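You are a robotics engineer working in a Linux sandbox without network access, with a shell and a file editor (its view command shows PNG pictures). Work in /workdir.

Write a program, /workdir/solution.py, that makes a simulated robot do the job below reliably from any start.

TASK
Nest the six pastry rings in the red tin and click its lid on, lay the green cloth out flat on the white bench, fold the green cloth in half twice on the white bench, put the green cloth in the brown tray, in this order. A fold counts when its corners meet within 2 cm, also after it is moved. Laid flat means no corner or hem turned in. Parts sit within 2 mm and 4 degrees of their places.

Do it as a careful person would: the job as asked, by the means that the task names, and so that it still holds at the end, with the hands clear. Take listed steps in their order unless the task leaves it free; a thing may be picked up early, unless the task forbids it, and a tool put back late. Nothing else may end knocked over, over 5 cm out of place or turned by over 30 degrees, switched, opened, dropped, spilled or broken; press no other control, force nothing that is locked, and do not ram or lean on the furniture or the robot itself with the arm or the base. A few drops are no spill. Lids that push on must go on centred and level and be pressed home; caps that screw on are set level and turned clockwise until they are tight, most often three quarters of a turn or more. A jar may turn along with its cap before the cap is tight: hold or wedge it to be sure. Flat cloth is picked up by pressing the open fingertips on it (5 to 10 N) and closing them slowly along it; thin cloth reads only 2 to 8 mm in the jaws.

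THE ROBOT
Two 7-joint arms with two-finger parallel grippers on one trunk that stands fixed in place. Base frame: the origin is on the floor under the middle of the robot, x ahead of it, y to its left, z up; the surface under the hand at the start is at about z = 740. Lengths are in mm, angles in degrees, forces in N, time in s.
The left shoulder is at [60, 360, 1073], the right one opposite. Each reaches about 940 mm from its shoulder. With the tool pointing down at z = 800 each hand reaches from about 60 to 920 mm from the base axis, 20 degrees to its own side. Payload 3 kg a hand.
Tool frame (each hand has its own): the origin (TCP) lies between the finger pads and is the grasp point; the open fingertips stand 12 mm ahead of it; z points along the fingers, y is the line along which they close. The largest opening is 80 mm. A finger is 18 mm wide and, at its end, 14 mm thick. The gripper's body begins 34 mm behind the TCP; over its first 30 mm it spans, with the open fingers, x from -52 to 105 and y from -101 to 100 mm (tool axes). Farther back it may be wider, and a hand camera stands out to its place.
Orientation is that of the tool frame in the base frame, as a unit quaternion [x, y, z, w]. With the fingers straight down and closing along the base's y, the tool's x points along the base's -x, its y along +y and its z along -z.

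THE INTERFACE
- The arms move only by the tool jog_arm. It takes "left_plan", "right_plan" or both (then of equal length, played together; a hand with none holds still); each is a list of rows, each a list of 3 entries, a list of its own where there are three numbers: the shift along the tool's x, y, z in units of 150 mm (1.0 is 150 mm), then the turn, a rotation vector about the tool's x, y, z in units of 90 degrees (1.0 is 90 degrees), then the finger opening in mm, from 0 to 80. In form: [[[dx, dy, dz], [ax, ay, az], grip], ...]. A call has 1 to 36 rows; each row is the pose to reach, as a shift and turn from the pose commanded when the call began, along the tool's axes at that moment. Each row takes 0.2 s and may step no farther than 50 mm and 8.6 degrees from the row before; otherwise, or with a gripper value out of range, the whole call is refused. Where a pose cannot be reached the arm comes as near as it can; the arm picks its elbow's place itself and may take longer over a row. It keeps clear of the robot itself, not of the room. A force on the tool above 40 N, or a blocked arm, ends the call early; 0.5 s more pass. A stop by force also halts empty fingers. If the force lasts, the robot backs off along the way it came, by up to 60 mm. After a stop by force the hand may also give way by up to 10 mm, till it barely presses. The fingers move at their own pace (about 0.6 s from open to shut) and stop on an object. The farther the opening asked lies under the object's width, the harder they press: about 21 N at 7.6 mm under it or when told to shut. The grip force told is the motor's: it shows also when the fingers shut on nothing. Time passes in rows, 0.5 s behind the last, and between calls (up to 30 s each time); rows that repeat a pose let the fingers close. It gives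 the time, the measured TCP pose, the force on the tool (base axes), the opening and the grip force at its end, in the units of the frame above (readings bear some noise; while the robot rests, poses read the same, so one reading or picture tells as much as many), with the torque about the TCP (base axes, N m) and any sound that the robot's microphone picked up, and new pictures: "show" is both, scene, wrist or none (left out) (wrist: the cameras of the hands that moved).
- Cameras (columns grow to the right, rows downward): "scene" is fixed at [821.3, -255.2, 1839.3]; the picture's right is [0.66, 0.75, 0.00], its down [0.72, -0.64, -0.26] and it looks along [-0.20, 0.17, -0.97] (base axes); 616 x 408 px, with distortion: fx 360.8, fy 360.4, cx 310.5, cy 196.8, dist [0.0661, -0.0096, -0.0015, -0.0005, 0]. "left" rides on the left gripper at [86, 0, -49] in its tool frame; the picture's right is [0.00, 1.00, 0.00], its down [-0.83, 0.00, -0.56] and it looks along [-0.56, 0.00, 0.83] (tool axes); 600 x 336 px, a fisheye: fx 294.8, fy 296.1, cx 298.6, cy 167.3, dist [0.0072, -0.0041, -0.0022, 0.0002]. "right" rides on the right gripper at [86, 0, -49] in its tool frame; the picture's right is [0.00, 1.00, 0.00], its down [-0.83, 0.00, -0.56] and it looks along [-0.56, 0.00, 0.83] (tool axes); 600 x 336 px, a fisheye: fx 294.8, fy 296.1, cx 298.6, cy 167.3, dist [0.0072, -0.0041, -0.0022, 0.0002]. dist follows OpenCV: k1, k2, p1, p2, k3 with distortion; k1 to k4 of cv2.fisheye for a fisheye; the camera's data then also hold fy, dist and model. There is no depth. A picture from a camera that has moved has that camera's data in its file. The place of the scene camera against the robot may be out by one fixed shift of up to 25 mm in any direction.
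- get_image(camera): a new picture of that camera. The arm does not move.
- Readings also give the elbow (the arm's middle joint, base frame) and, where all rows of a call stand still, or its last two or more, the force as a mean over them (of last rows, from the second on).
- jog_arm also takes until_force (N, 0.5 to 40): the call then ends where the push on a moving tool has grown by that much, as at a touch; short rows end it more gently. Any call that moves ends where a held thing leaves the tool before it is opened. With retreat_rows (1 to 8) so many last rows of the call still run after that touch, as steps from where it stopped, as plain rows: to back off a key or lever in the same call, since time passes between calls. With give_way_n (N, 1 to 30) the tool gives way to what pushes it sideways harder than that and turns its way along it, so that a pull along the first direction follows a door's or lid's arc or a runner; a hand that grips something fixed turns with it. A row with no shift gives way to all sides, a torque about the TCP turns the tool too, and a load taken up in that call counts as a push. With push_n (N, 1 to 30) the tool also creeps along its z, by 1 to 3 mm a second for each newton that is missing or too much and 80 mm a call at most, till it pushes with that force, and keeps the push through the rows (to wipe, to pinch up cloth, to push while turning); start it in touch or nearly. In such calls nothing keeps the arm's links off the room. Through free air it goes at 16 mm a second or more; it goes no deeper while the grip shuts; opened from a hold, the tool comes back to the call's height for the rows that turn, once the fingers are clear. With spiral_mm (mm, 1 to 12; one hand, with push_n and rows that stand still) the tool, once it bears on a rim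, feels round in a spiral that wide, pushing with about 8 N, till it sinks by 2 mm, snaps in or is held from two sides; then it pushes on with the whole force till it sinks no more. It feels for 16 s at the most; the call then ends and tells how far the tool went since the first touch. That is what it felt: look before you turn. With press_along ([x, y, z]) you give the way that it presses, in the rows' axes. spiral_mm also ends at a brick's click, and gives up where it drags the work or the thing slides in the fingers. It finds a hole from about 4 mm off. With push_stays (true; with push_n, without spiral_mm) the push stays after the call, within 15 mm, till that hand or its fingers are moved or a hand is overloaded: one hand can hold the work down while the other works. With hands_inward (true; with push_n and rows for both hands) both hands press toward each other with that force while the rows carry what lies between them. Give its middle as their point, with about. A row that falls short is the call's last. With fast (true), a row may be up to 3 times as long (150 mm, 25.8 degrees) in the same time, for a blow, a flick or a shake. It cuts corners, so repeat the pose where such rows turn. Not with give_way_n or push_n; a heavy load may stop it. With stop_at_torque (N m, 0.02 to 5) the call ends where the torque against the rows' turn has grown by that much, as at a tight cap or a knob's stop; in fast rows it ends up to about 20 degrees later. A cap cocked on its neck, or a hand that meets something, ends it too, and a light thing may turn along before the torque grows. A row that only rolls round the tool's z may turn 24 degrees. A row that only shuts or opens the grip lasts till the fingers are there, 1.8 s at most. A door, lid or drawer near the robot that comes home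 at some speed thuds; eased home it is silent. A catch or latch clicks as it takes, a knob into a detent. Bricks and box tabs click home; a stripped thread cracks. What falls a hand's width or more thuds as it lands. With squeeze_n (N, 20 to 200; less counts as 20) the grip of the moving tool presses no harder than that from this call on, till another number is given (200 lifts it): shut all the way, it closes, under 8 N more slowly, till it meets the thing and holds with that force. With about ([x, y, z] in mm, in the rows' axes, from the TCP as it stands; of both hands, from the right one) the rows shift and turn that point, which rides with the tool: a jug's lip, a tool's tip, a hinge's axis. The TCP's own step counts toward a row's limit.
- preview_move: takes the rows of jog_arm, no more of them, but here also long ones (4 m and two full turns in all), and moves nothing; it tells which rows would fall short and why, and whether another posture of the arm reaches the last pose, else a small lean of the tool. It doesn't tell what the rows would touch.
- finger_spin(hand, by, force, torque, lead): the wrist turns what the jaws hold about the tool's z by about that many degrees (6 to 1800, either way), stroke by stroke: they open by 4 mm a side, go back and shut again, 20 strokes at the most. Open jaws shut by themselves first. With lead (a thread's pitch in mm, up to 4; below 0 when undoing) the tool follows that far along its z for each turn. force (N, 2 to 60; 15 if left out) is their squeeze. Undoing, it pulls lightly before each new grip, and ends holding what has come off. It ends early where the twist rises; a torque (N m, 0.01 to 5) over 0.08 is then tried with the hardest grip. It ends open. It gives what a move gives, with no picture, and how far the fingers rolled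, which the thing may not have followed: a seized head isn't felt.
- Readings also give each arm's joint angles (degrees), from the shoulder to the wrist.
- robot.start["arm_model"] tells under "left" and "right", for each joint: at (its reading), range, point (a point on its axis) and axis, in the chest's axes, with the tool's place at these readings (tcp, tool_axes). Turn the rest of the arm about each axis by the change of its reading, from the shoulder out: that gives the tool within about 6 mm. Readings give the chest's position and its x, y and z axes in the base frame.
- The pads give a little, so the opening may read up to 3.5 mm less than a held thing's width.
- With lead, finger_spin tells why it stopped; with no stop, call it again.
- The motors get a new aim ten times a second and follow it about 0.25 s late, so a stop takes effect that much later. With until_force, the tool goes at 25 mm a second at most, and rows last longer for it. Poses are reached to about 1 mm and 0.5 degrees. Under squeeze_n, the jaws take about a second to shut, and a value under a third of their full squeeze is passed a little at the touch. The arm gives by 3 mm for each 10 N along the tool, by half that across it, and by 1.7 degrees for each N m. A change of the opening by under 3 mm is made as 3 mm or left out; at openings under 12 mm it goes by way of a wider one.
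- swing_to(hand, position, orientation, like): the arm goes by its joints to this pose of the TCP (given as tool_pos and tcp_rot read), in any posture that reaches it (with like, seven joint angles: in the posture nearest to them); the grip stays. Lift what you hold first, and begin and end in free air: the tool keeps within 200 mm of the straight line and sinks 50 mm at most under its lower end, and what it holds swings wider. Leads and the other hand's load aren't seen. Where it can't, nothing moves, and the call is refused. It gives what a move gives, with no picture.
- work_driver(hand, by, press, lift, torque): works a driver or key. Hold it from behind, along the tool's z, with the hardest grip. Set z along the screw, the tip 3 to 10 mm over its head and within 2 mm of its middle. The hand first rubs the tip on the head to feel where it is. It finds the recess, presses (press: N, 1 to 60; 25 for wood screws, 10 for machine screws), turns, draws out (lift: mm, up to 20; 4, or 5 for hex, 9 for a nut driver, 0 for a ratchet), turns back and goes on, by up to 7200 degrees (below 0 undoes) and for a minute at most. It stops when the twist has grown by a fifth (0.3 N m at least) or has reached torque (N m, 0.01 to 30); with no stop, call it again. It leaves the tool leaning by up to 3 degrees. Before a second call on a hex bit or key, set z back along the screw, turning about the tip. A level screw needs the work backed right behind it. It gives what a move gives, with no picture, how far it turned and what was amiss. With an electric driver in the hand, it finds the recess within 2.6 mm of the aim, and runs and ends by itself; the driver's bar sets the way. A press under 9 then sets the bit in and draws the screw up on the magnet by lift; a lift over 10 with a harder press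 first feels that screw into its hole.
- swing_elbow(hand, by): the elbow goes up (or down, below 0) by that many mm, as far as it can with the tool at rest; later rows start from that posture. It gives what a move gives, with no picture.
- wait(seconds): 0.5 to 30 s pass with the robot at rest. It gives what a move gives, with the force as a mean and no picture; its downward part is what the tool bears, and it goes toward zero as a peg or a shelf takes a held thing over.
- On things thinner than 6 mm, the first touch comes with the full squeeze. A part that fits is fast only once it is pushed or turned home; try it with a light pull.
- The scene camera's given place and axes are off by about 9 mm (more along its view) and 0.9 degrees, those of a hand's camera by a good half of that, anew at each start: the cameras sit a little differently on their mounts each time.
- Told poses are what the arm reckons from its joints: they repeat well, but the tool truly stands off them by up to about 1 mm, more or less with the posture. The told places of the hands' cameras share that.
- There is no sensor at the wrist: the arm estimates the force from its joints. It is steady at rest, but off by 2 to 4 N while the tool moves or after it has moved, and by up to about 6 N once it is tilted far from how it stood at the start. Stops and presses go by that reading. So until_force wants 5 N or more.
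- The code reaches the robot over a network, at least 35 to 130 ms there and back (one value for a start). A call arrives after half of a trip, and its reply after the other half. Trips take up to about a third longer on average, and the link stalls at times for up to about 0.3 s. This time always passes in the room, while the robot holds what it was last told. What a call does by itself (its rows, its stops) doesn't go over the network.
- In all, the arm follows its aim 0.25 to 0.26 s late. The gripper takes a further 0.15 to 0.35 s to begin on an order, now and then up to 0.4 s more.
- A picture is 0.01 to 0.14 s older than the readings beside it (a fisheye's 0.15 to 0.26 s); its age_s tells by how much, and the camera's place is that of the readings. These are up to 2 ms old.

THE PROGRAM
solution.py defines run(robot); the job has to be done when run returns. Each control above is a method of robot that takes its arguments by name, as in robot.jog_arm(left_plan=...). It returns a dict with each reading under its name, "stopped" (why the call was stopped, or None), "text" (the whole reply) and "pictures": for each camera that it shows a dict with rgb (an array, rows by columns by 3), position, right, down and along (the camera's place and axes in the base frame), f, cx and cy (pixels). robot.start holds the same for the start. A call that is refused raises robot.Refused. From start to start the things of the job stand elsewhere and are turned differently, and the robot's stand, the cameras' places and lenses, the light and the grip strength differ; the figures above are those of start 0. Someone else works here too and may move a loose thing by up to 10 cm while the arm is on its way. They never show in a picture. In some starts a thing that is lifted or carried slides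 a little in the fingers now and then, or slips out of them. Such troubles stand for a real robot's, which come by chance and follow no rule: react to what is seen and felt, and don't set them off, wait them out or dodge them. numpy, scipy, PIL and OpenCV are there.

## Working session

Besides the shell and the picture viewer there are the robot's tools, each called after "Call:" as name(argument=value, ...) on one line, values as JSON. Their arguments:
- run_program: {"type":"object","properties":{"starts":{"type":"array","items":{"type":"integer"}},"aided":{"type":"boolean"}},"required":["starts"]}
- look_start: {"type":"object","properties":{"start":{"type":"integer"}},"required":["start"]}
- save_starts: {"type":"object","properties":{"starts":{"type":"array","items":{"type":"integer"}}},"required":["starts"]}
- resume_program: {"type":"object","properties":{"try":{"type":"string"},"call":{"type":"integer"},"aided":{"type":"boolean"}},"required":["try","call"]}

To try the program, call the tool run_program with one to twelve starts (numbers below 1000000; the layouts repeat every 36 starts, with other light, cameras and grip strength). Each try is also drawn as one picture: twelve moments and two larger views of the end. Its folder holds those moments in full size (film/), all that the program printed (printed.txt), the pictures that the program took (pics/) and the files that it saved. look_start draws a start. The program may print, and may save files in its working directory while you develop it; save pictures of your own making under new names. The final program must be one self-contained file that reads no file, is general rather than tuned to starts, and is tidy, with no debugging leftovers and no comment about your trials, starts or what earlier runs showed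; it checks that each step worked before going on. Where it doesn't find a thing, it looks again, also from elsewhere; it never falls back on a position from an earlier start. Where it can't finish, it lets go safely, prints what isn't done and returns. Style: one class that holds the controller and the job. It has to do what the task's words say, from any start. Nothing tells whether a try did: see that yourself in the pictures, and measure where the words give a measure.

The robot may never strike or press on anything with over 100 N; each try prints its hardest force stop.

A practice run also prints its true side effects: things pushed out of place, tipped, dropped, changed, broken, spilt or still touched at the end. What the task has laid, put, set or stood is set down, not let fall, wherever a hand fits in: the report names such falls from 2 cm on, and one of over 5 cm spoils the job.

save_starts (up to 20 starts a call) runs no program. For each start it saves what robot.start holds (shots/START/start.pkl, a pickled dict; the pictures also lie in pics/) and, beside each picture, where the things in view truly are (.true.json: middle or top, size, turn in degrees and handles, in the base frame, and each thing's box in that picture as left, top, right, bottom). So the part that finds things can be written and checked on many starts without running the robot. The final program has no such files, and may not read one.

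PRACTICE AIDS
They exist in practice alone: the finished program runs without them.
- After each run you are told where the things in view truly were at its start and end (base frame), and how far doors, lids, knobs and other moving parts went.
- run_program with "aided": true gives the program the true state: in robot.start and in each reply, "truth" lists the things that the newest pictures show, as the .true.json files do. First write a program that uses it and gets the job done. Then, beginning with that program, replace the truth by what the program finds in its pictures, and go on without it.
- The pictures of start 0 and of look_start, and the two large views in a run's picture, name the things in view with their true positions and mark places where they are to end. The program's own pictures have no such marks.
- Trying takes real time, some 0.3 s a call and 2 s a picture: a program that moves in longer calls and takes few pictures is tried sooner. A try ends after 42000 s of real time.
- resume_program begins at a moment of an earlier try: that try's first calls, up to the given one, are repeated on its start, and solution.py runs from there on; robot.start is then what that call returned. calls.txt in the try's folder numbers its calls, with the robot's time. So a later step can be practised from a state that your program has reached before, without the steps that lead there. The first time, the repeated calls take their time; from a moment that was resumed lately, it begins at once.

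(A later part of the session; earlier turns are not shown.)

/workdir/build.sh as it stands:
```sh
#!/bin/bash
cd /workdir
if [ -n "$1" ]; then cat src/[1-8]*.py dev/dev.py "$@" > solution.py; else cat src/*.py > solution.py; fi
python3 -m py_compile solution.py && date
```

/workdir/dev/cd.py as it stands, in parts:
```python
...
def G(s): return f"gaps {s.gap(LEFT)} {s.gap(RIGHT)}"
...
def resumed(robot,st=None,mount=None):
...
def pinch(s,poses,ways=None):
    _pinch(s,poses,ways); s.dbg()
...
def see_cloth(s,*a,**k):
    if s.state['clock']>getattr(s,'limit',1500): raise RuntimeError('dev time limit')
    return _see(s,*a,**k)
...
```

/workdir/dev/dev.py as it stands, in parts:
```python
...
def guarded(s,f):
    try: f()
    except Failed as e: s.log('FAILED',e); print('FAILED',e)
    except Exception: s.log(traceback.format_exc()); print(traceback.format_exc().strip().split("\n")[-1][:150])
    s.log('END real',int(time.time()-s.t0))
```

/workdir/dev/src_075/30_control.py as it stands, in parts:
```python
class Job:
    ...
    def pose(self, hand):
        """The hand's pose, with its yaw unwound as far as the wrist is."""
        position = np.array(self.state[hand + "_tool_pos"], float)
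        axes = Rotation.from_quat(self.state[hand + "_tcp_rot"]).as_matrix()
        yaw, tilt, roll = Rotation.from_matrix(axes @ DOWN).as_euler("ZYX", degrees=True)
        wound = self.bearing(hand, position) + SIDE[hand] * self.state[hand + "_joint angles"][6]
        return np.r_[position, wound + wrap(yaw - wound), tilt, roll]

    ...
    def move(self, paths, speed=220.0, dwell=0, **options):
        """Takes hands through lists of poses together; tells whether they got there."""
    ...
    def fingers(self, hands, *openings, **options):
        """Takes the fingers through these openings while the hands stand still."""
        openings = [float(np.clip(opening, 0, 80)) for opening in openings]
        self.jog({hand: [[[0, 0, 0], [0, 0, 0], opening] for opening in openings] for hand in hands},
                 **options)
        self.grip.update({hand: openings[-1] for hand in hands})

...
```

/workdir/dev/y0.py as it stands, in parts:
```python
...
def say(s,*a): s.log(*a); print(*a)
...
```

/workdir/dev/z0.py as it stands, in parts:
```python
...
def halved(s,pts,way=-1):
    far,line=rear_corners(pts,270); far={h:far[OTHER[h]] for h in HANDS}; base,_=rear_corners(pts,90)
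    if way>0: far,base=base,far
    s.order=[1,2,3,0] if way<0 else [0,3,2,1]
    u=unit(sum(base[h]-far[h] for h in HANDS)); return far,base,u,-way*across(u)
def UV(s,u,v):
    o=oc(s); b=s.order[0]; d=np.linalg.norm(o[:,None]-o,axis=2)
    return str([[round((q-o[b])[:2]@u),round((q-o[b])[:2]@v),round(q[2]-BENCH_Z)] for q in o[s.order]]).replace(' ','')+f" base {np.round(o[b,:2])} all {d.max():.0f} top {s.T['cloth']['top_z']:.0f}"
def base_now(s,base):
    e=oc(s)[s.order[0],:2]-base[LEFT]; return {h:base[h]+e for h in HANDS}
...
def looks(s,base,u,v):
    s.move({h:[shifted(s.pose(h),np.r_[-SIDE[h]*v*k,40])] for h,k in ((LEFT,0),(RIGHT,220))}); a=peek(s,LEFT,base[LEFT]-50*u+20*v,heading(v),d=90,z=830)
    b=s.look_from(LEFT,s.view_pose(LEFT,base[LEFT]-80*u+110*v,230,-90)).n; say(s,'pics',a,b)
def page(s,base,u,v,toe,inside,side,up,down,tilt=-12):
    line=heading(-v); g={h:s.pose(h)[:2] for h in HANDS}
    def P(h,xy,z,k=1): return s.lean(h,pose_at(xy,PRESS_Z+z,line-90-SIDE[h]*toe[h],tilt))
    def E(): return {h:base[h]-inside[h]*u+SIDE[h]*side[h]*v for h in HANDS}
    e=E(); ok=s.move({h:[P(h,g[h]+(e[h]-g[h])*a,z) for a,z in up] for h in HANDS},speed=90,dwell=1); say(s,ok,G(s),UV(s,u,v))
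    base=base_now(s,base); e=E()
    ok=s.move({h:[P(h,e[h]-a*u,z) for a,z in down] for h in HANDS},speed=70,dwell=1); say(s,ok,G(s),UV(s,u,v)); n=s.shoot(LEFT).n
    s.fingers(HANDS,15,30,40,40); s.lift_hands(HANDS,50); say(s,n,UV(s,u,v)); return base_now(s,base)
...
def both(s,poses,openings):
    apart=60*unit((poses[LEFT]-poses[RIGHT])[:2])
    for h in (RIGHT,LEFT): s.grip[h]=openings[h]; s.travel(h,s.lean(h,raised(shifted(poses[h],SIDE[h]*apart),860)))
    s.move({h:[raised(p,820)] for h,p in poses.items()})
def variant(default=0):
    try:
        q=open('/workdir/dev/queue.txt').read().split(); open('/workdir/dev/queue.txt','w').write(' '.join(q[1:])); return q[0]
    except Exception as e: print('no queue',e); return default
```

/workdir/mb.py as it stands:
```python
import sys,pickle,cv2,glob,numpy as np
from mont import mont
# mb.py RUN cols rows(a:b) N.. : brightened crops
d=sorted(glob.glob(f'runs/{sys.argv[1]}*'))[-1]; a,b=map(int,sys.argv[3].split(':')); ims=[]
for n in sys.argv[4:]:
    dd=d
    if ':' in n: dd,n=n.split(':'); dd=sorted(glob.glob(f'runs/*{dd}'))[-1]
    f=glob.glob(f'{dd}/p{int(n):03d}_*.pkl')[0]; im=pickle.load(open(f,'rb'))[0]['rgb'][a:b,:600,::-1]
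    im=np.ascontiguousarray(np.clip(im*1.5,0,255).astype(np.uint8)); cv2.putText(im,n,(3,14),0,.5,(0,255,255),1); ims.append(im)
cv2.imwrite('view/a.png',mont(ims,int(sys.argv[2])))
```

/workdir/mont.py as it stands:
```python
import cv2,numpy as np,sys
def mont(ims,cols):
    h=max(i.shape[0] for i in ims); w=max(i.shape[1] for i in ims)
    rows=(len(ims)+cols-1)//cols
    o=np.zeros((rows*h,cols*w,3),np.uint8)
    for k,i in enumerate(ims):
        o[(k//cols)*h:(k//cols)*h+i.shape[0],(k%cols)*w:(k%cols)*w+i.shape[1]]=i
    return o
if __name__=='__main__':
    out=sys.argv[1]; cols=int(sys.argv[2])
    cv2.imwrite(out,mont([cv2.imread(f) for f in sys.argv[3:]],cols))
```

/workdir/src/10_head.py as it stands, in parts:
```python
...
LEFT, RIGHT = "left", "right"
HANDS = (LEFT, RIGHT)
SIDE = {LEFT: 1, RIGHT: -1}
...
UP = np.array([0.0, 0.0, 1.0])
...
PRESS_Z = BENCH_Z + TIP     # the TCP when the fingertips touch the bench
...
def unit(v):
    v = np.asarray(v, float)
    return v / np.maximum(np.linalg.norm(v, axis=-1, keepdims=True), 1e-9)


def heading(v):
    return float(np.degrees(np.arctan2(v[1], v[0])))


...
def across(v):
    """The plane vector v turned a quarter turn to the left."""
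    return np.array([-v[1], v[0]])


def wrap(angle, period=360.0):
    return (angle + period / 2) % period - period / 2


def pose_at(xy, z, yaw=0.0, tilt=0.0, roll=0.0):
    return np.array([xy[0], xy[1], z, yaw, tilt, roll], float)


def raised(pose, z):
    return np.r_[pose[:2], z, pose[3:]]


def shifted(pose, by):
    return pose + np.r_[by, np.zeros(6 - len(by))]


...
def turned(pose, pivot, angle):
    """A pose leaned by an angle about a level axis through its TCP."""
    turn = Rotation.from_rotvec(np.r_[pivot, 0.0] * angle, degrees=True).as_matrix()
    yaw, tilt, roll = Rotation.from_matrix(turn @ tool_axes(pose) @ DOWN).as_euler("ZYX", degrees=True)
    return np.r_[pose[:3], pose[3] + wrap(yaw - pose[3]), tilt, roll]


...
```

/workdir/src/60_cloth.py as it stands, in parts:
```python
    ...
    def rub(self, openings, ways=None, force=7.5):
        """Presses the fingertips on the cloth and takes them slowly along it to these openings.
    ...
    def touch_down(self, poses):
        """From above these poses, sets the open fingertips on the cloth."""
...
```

Call:
resume_program(try="082_start27", call=421, aided=true)

```text
start 27: the program ran to its end; ended at 868 s after 47 calls; force stops 0; side effects: none; picture: runs/087_start27/film.png
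truly, at the start (base frame, mm): red tin middle [520.0, 266.0, 750.0], turned -20.0 degrees; purple pastry ring middle [623.0, 287.0, 755.0], turned 5.0 degrees; green pastry ring middle [376.0, 263.0, 755.0], turned -68.0 degrees; yellow pastry ring middle [446.0, 399.0, 755.0], turned -130.0 degrees; orange pastry ring middle [666.0, 416.0, 755.0], turned 42.0 degrees; pink pastry ring middle [537.0, 479.0, 755.0], turned 57.0 degrees; teal pastry ring middle [602.0, 146.0, 755.0], turned 48.0 degrees; red tin lid middle [747.0, 204.0, 764.0], turned -171.0 degrees; green cloth middle [585.0, -75.0, 760.0], its own corners [[497.0, 20.0, 741.0], [618.0, -23.0, 741.0], [642.0, -65.0, 760.0], [501.0, -171.0, 742.0]], 22% lying open; white bench top [660.0, -10.0, 740.0], turned -90.0 degrees; shift tray top [520.0, -410.0, 744.0], turned -90.0 degrees; brown tray middle [520.0, -410.0, 755.0], turned -90.0 degrees
truly, at the end (base frame, mm): red tin middle [523.0, 465.0, 750.0], turned -26.0 degrees; red tin lid middle [523.0, 465.0, 774.0], turned -176.0 degrees; green cloth middle [545.0, 79.0, 745.0], its own corners [[479.0, 181.0, 759.0], [457.0, 200.0, 741.0], [458.0, 197.0, 748.0], [463.0, 181.0, 752.0]], 25% lying open; white bench top [660.0, -10.0, 740.0], turned -90.0 degrees; shift tray top [520.0, -410.0, 744.0], turned -90.0 degrees; brown tray middle [520.0, -410.0, 755.0], turned -90.0 degrees
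e2
gaps 3.7 3.3 [[0,0,1],[-5,3,8],[-290,-4,2],[-304,1,1]] base [446. 201.] all 304 top 768
True gaps 3.7 3.3 [[0,0,1],[-6,3,8],[-160,-1,32],[-172,6,25]] base [445. 201.] all 174 top 808
True gaps 3.7 3.3 [[0,0,1],[-5,4,9],[-104,2,11],[-117,11,16]] base [444. 201.] all 118 top 783
7 [[0,0,1],[-5,4,10],[-99,-2,10],[-113,10,15]] base [444. 201.] all 114 top 773
iron [[0,0,1],[-2,3,8],[-17,19,29],[-44,13,23]] base [447. 200.] all 51 top 774
iron [[0,0,1],[-1,3,8],[-7,18,14],[-20,21,19]] base [452. 200.] all 34 top 779
iron [[0,0,1],[-1,3,8],[-7,19,12],[-23,18,19]] base [457. 200.] all 34 top 779
pics 13 14
```

```bash
cd /workdir && python3 mb.py 087 2 0:336 7 13 14 086_start27:8 086_start27:14 085_start27:8
```

```text
(no output)
```

View /workdir/view/a.png

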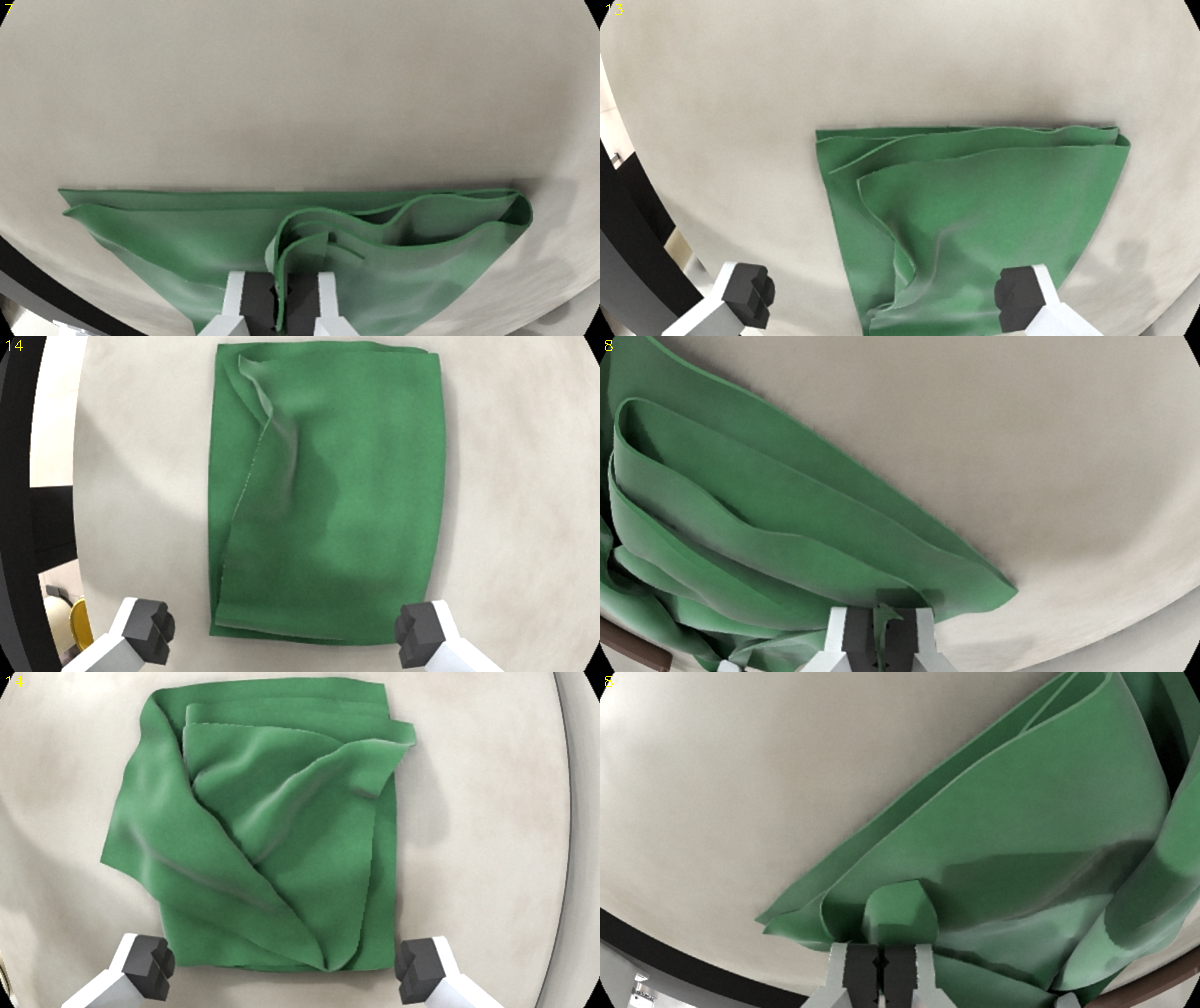

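```bash
cd /workdir
cat > dev/z4.py <<'E'
def iron3(s,spots,u,v,splay_=0.,lift=3.,force=8.):
    line=heading(-v); ways={h:unit(u-SIDE[h]*np.tan(np.radians(splay_))*v) for h in HANDS}
    def yaw(h):
        y=line-90-SIDE[h]*90; return y+wrap(heading(ways[h])+90-y,180)
    ps={h:turned(pose_at(spots[h],PRESS_Z,yaw(h),-8),across(ways[h]),-lift) for h in HANDS}
    s.grip={h:0. for h in HANDS}; s.move({h:[raised(p,PRESS_Z+48)] for h,p in ps.items()},speed=150,dwell=2)
    s.touch_down(ps); s.rub(dict.fromkeys(HANDS,80.),{h:-ways[h] for h in HANDS},force)
    s.move({h:[shifted(s.pose(h),40*UP)] for h in HANDS},speed=150)
def stretch_hem(s,base,u,v,d,force=4,a=42,b=-12):
    line=heading(-v); P=lambda h,k:pose_at(base[h]-d*u+SIDE[h]*k*v,PRESS_Z,line-90-SIDE[h]*90,-10)
    ps={h:P(h,a) for h in HANDS}; s.grip={h:0. for h in HANDS}; s.move({h:[raised(p,PRESS_Z+48)] for h,p in ps.items()},speed=150,dwell=2)
    s.touch_down(ps); s.fingers(HANDS,0,0,0,push_n=force)
    s.move({h:[raised(P(h,b),s.pose(h)[2])] for h in HANDS},speed=40,push_n=force); s.move({h:[shifted(s.pose(h),40*UP)] for h in HANDS},speed=150)
def e2(s,way=-1,op=64.,face=16.,inside=78,irons=(135,90),sp=0.,lift=3.,force=8.,side=18,wide=2,hem=35):
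    pts=s.see_cloth(); far,base,u,v=halved(s,pts,way); line=heading(-v)
    ps={h:pose_at(far[h]+(face+op/2)*u+SIDE[h]*side*v,PRESS_Z,line-90-SIDE[h]*90,-8) for h in HANDS}
    both(s,ps,dict.fromkeys(HANDS,op)); s.pinch(ps,dict.fromkeys(HANDS,u)); say(s,G(s),UV(s,u,v))
    base=page(s,base,u,v,{LEFT:90,RIGHT:90},dict.fromkeys(HANDS,inside),dict.fromkeys(HANDS,side-wide),((.15,28),(.45,60),(.65,52)),((30,36),(0,20)),-8)
    for d in irons:
        iron3(s,{h:base[h]-d*u+SIDE[h]*(26+sp)*v for h in HANDS},u,v,sp,lift,force); say(s,'iron',UV(s,u,v))
    base=base_now(s,base); stretch_hem(s,base,u,v,hem); say(s,'hem',UV(s,u,v))
    looks(s,base,u,v)
def a(s): e2(s,sp=15.)
def b(s): e2(s,lift=1.5,force=10.)
def c(s): e2(s,way=1)
def run(robot):
    s=resumed(robot,27); k=variant('a'); print(k); guarded(s,lambda:globals()[k](s))
E
echo "a b c" > dev/queue.txt; ./build.sh dev/cd.py dev/y0.py dev/z0.py dev/z4.py
```

```text
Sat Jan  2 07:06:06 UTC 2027
```

Call:
resume_program(try="082_start27", call=421, aided=true)

```text
start 27: the program ran to its end; ended at 851 s after 49 calls; force stops 0; side effects: none; picture: runs/088_start27/film.png
truly, at the start (base frame, mm): red tin middle [520.0, 266.0, 750.0], turned -20.0 degrees; purple pastry ring middle [623.0, 287.0, 755.0], turned 5.0 degrees; green pastry ring middle [376.0, 263.0, 755.0], turned -68.0 degrees; yellow pastry ring middle [446.0, 399.0, 755.0], turned -130.0 degrees; orange pastry ring middle [666.0, 416.0, 755.0], turned 42.0 degrees; pink pastry ring middle [537.0, 479.0, 755.0], turned 57.0 degrees; teal pastry ring middle [602.0, 146.0, 755.0], turned 48.0 degrees; red tin lid middle [747.0, 204.0, 764.0], turned -171.0 degrees; green cloth middle [585.0, -75.0, 760.0], its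 own corners [[497.0, 20.0, 741.0], [618.0, -23.0, 741.0], [642.0, -65.0, 760.0], [501.0, -171.0, 742.0]], 22% lying open; white bench top [660.0, -10.0, 740.0], turned -90.0 degrees; shift tray top [520.0, -410.0, 744.0], turned -90.0 degrees; brown tray middle [520.0, -410.0, 755.0], turned -90.0 degrees
truly, at the end (base frame, mm): red tin middle [523.0, 465.0, 750.0], turned -26.0 degrees; red tin lid middle [523.0, 465.0, 774.0], turned -176.0 degrees; green cloth middle [502.0, 65.0, 744.0], its own corners [[434.0, 192.0, 750.0], [415.0, 185.0, 741.0], [417.0, 185.0, 746.0], [411.0, 182.0, 746.0]], 26% lying open; white bench top [660.0, -10.0, 740.0], turned -90.0 degrees; shift tray top [520.0, -410.0, 744.0], turned -90.0 degrees; brown tray middle [520.0, -410.0, 755.0], turned -90.0 degrees
a
gaps 4.2 3.5 [[0,0,1],[-6,4,8],[-289,2,2],[-303,6,1]] base [446. 206.] all 303 top 772
True gaps 4.2 3.5 [[0,0,1],[-5,4,8],[-175,-1,33],[-181,2,21]] base [422. 206.] all 183 top 813
True gaps 4.2 3.5 [[0,0,1],[-4,5,9],[-97,-1,9],[-108,2,8]] base [415. 207.] all 109 top 787
7 [[0,0,1],[-3,5,10],[-89,-3,16],[-105,3,9]] base [415. 207.] all 106 top 779
iron [[0,0,1],[-3,3,12],[3,10,13],[-21,6,19]] base [418. 205.] all 29 top 766
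iron [[0,0,1],[-1,2,5],[6,7,5],[-21,-7,7]] base [424. 207.] all 30 top 759
hem [[0,0,1],[-2,0,6],[4,3,6],[-19,-8,10]] base [415. 185.] all 25 top 758
pics 14 15
```

Call:
resume_program(try="082_start27", call=421, aided=true)

```text
start 27: the program ran to its end; ended at 852 s after 49 calls; force stops 0; side effects: none; picture: runs/089_start27/film.png
truly, at the start (base frame, mm): red tin middle [520.0, 266.0, 750.0], turned -20.0 degrees; purple pastry ring middle [623.0, 287.0, 755.0], turned 5.0 degrees; green pastry ring middle [376.0, 263.0, 755.0], turned -68.0 degrees; yellow pastry ring middle [446.0, 399.0, 755.0], turned -130.0 degrees; orange pastry ring middle [666.0, 416.0, 755.0], turned 42.0 degrees; pink pastry ring middle [537.0, 479.0, 755.0], turned 57.0 degrees; teal pastry ring middle [602.0, 146.0, 755.0], turned 48.0 degrees; red tin lid middle [747.0, 204.0, 764.0], turned -171.0 degrees; green cloth middle [585.0, -75.0, 760.0], its own corners [[497.0, 20.0, 741.0], [618.0, -23.0, 741.0], [642.0, -65.0, 760.0], [501.0, -171.0, 742.0]], 22% lying open; white bench top [660.0, -10.0, 740.0], turned -90.0 degrees; shift tray top [520.0, -410.0, 744.0], turned -90.0 degrees; brown tray middle [520.0, -410.0, 755.0], turned -90.0 degrees
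truly, at the end (base frame, mm): red tin middle [523.0, 465.0, 750.0], turned -26.0 degrees; red tin lid middle [523.0, 465.0, 774.0], turned -176.0 degrees; green cloth middle [501.0, 66.0, 744.0], its own corners [[432.0, 186.0, 753.0], [420.0, 189.0, 741.0], [420.0, 187.0, 745.0], [412.0, 186.0, 746.0]], 26% lying open; white bench top [660.0, -10.0, 740.0], turned -90.0 degrees; shift tray top [520.0, -410.0, 744.0], turned -90.0 degrees; brown tray middle [520.0, -410.0, 755.0], turned -90.0 degrees
b
gaps 4.2 7.7 [[0,0,1],[-6,4,8],[-287,2,2],[-301,6,1]] base [448. 206.] all 301 top 772
True gaps 4.2 3.5 [[0,0,1],[-6,3,8],[-171,-3,33],[-182,-1,25]] base [426. 203.] all 184 top 814
True gaps 4.2 3.5 [[0,0,1],[-4,4,9],[-96,1,10],[-109,3,9]] base [421. 206.] all 110 top 787
7 [[0,0,1],[-4,4,10],[-92,1,13],[-106,5,10]] base [420. 206.] all 106 top 784
iron [[0,0,1],[-2,4,7],[-2,16,27],[-27,7,34]] base [421. 208.] all 43 top 775
iron [[0,0,1],[0,3,5],[8,4,7],[-14,3,11]] base [426. 206.] all 22 top 764
hem [[0,0,1],[0,2,5],[8,3,6],[-12,2,13]] base [420. 189.] all 21 top 762
pics 14 15
```

Call:
resume_program(try="082_start27", call=421, aided=true)

```text
start 27: the program ran to its end; ended at 855 s after 49 calls; force stops 0; side effects: none; picture: runs/090_start27/film.png
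truly, at the start (base frame, mm): red tin middle [520.0, 266.0, 750.0], turned -20.0 degrees; purple pastry ring middle [623.0, 287.0, 755.0], turned 5.0 degrees; green pastry ring middle [376.0, 263.0, 755.0], turned -68.0 degrees; yellow pastry ring middle [446.0, 399.0, 755.0], turned -130.0 degrees; orange pastry ring middle [666.0, 416.0, 755.0], turned 42.0 degrees; pink pastry ring middle [537.0, 479.0, 755.0], turned 57.0 degrees; teal pastry ring middle [602.0, 146.0, 755.0], turned 48.0 degrees; red tin lid middle [747.0, 204.0, 764.0], turned -171.0 degrees; green cloth middle [585.0, -75.0, 760.0], its own corners [[497.0, 20.0, 741.0], [618.0, -23.0, 741.0], [642.0, -65.0, 760.0], [501.0, -171.0, 742.0]], 22% lying open; white bench top [660.0, -10.0, 740.0], turned -90.0 degrees; shift tray top [520.0, -410.0, 744.0], turned -90.0 degrees; brown tray middle [520.0, -410.0, 755.0], turned -90.0 degrees
truly, at the end (base frame, mm): red tin middle [523.0, 465.0, 750.0], turned -26.0 degrees; red tin lid middle [523.0, 465.0, 774.0], turned -176.0 degrees; green cloth middle [720.0, 48.0, 745.0], its own corners [[803.0, 164.0, 741.0], [806.0, 152.0, 755.0], [812.0, 164.0, 744.0], [799.0, 166.0, 742.0]], 25% lying open; white bench top [660.0, -10.0, 740.0], turned -90.0 degrees; shift tray top [520.0, -410.0, 744.0], turned -90.0 degrees; brown tray middle [520.0, -410.0, 755.0], turned -90.0 degrees
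c
gaps 3.7 4.0 [[0,0,2],[-6,-1,6],[-287,7,1],[-315,4,1]] base [791. 185.] all 315 top 775
True gaps 3.5 4.0 [[0,0,2],[-6,-2,6],[-164,5,36],[-184,12,21]] base [798. 185.] all 185 top 813
True gaps 3.5 4.0 [[0,0,2],[-5,-1,5],[-95,6,10],[-121,16,15]] base [802. 189.] all 123 top 785
7 [[0,0,2],[-4,-1,4],[-98,5,15],[-121,19,13]] base [801. 189.] all 123 top 774
iron [[0,0,1],[-3,-1,2],[9,6,6],[-34,32,37]] base [797. 190.] all 59 top 777
iron [[0,0,1],[-3,-1,2],[9,3,5],[1,15,17]] base [794. 190.] all 22 top 771
hem [[0,0,1],[-4,-2,2],[9,-1,4],[4,12,15]] base [803. 164.] all 20 top 762
pics 14 15
```

```bash
cd /workdir
python3 mb.py 088 2 0:336 14 15 089_start27:14 089_start27:15 090_start27:14 090_start27:15
```

```text
(no output)
```

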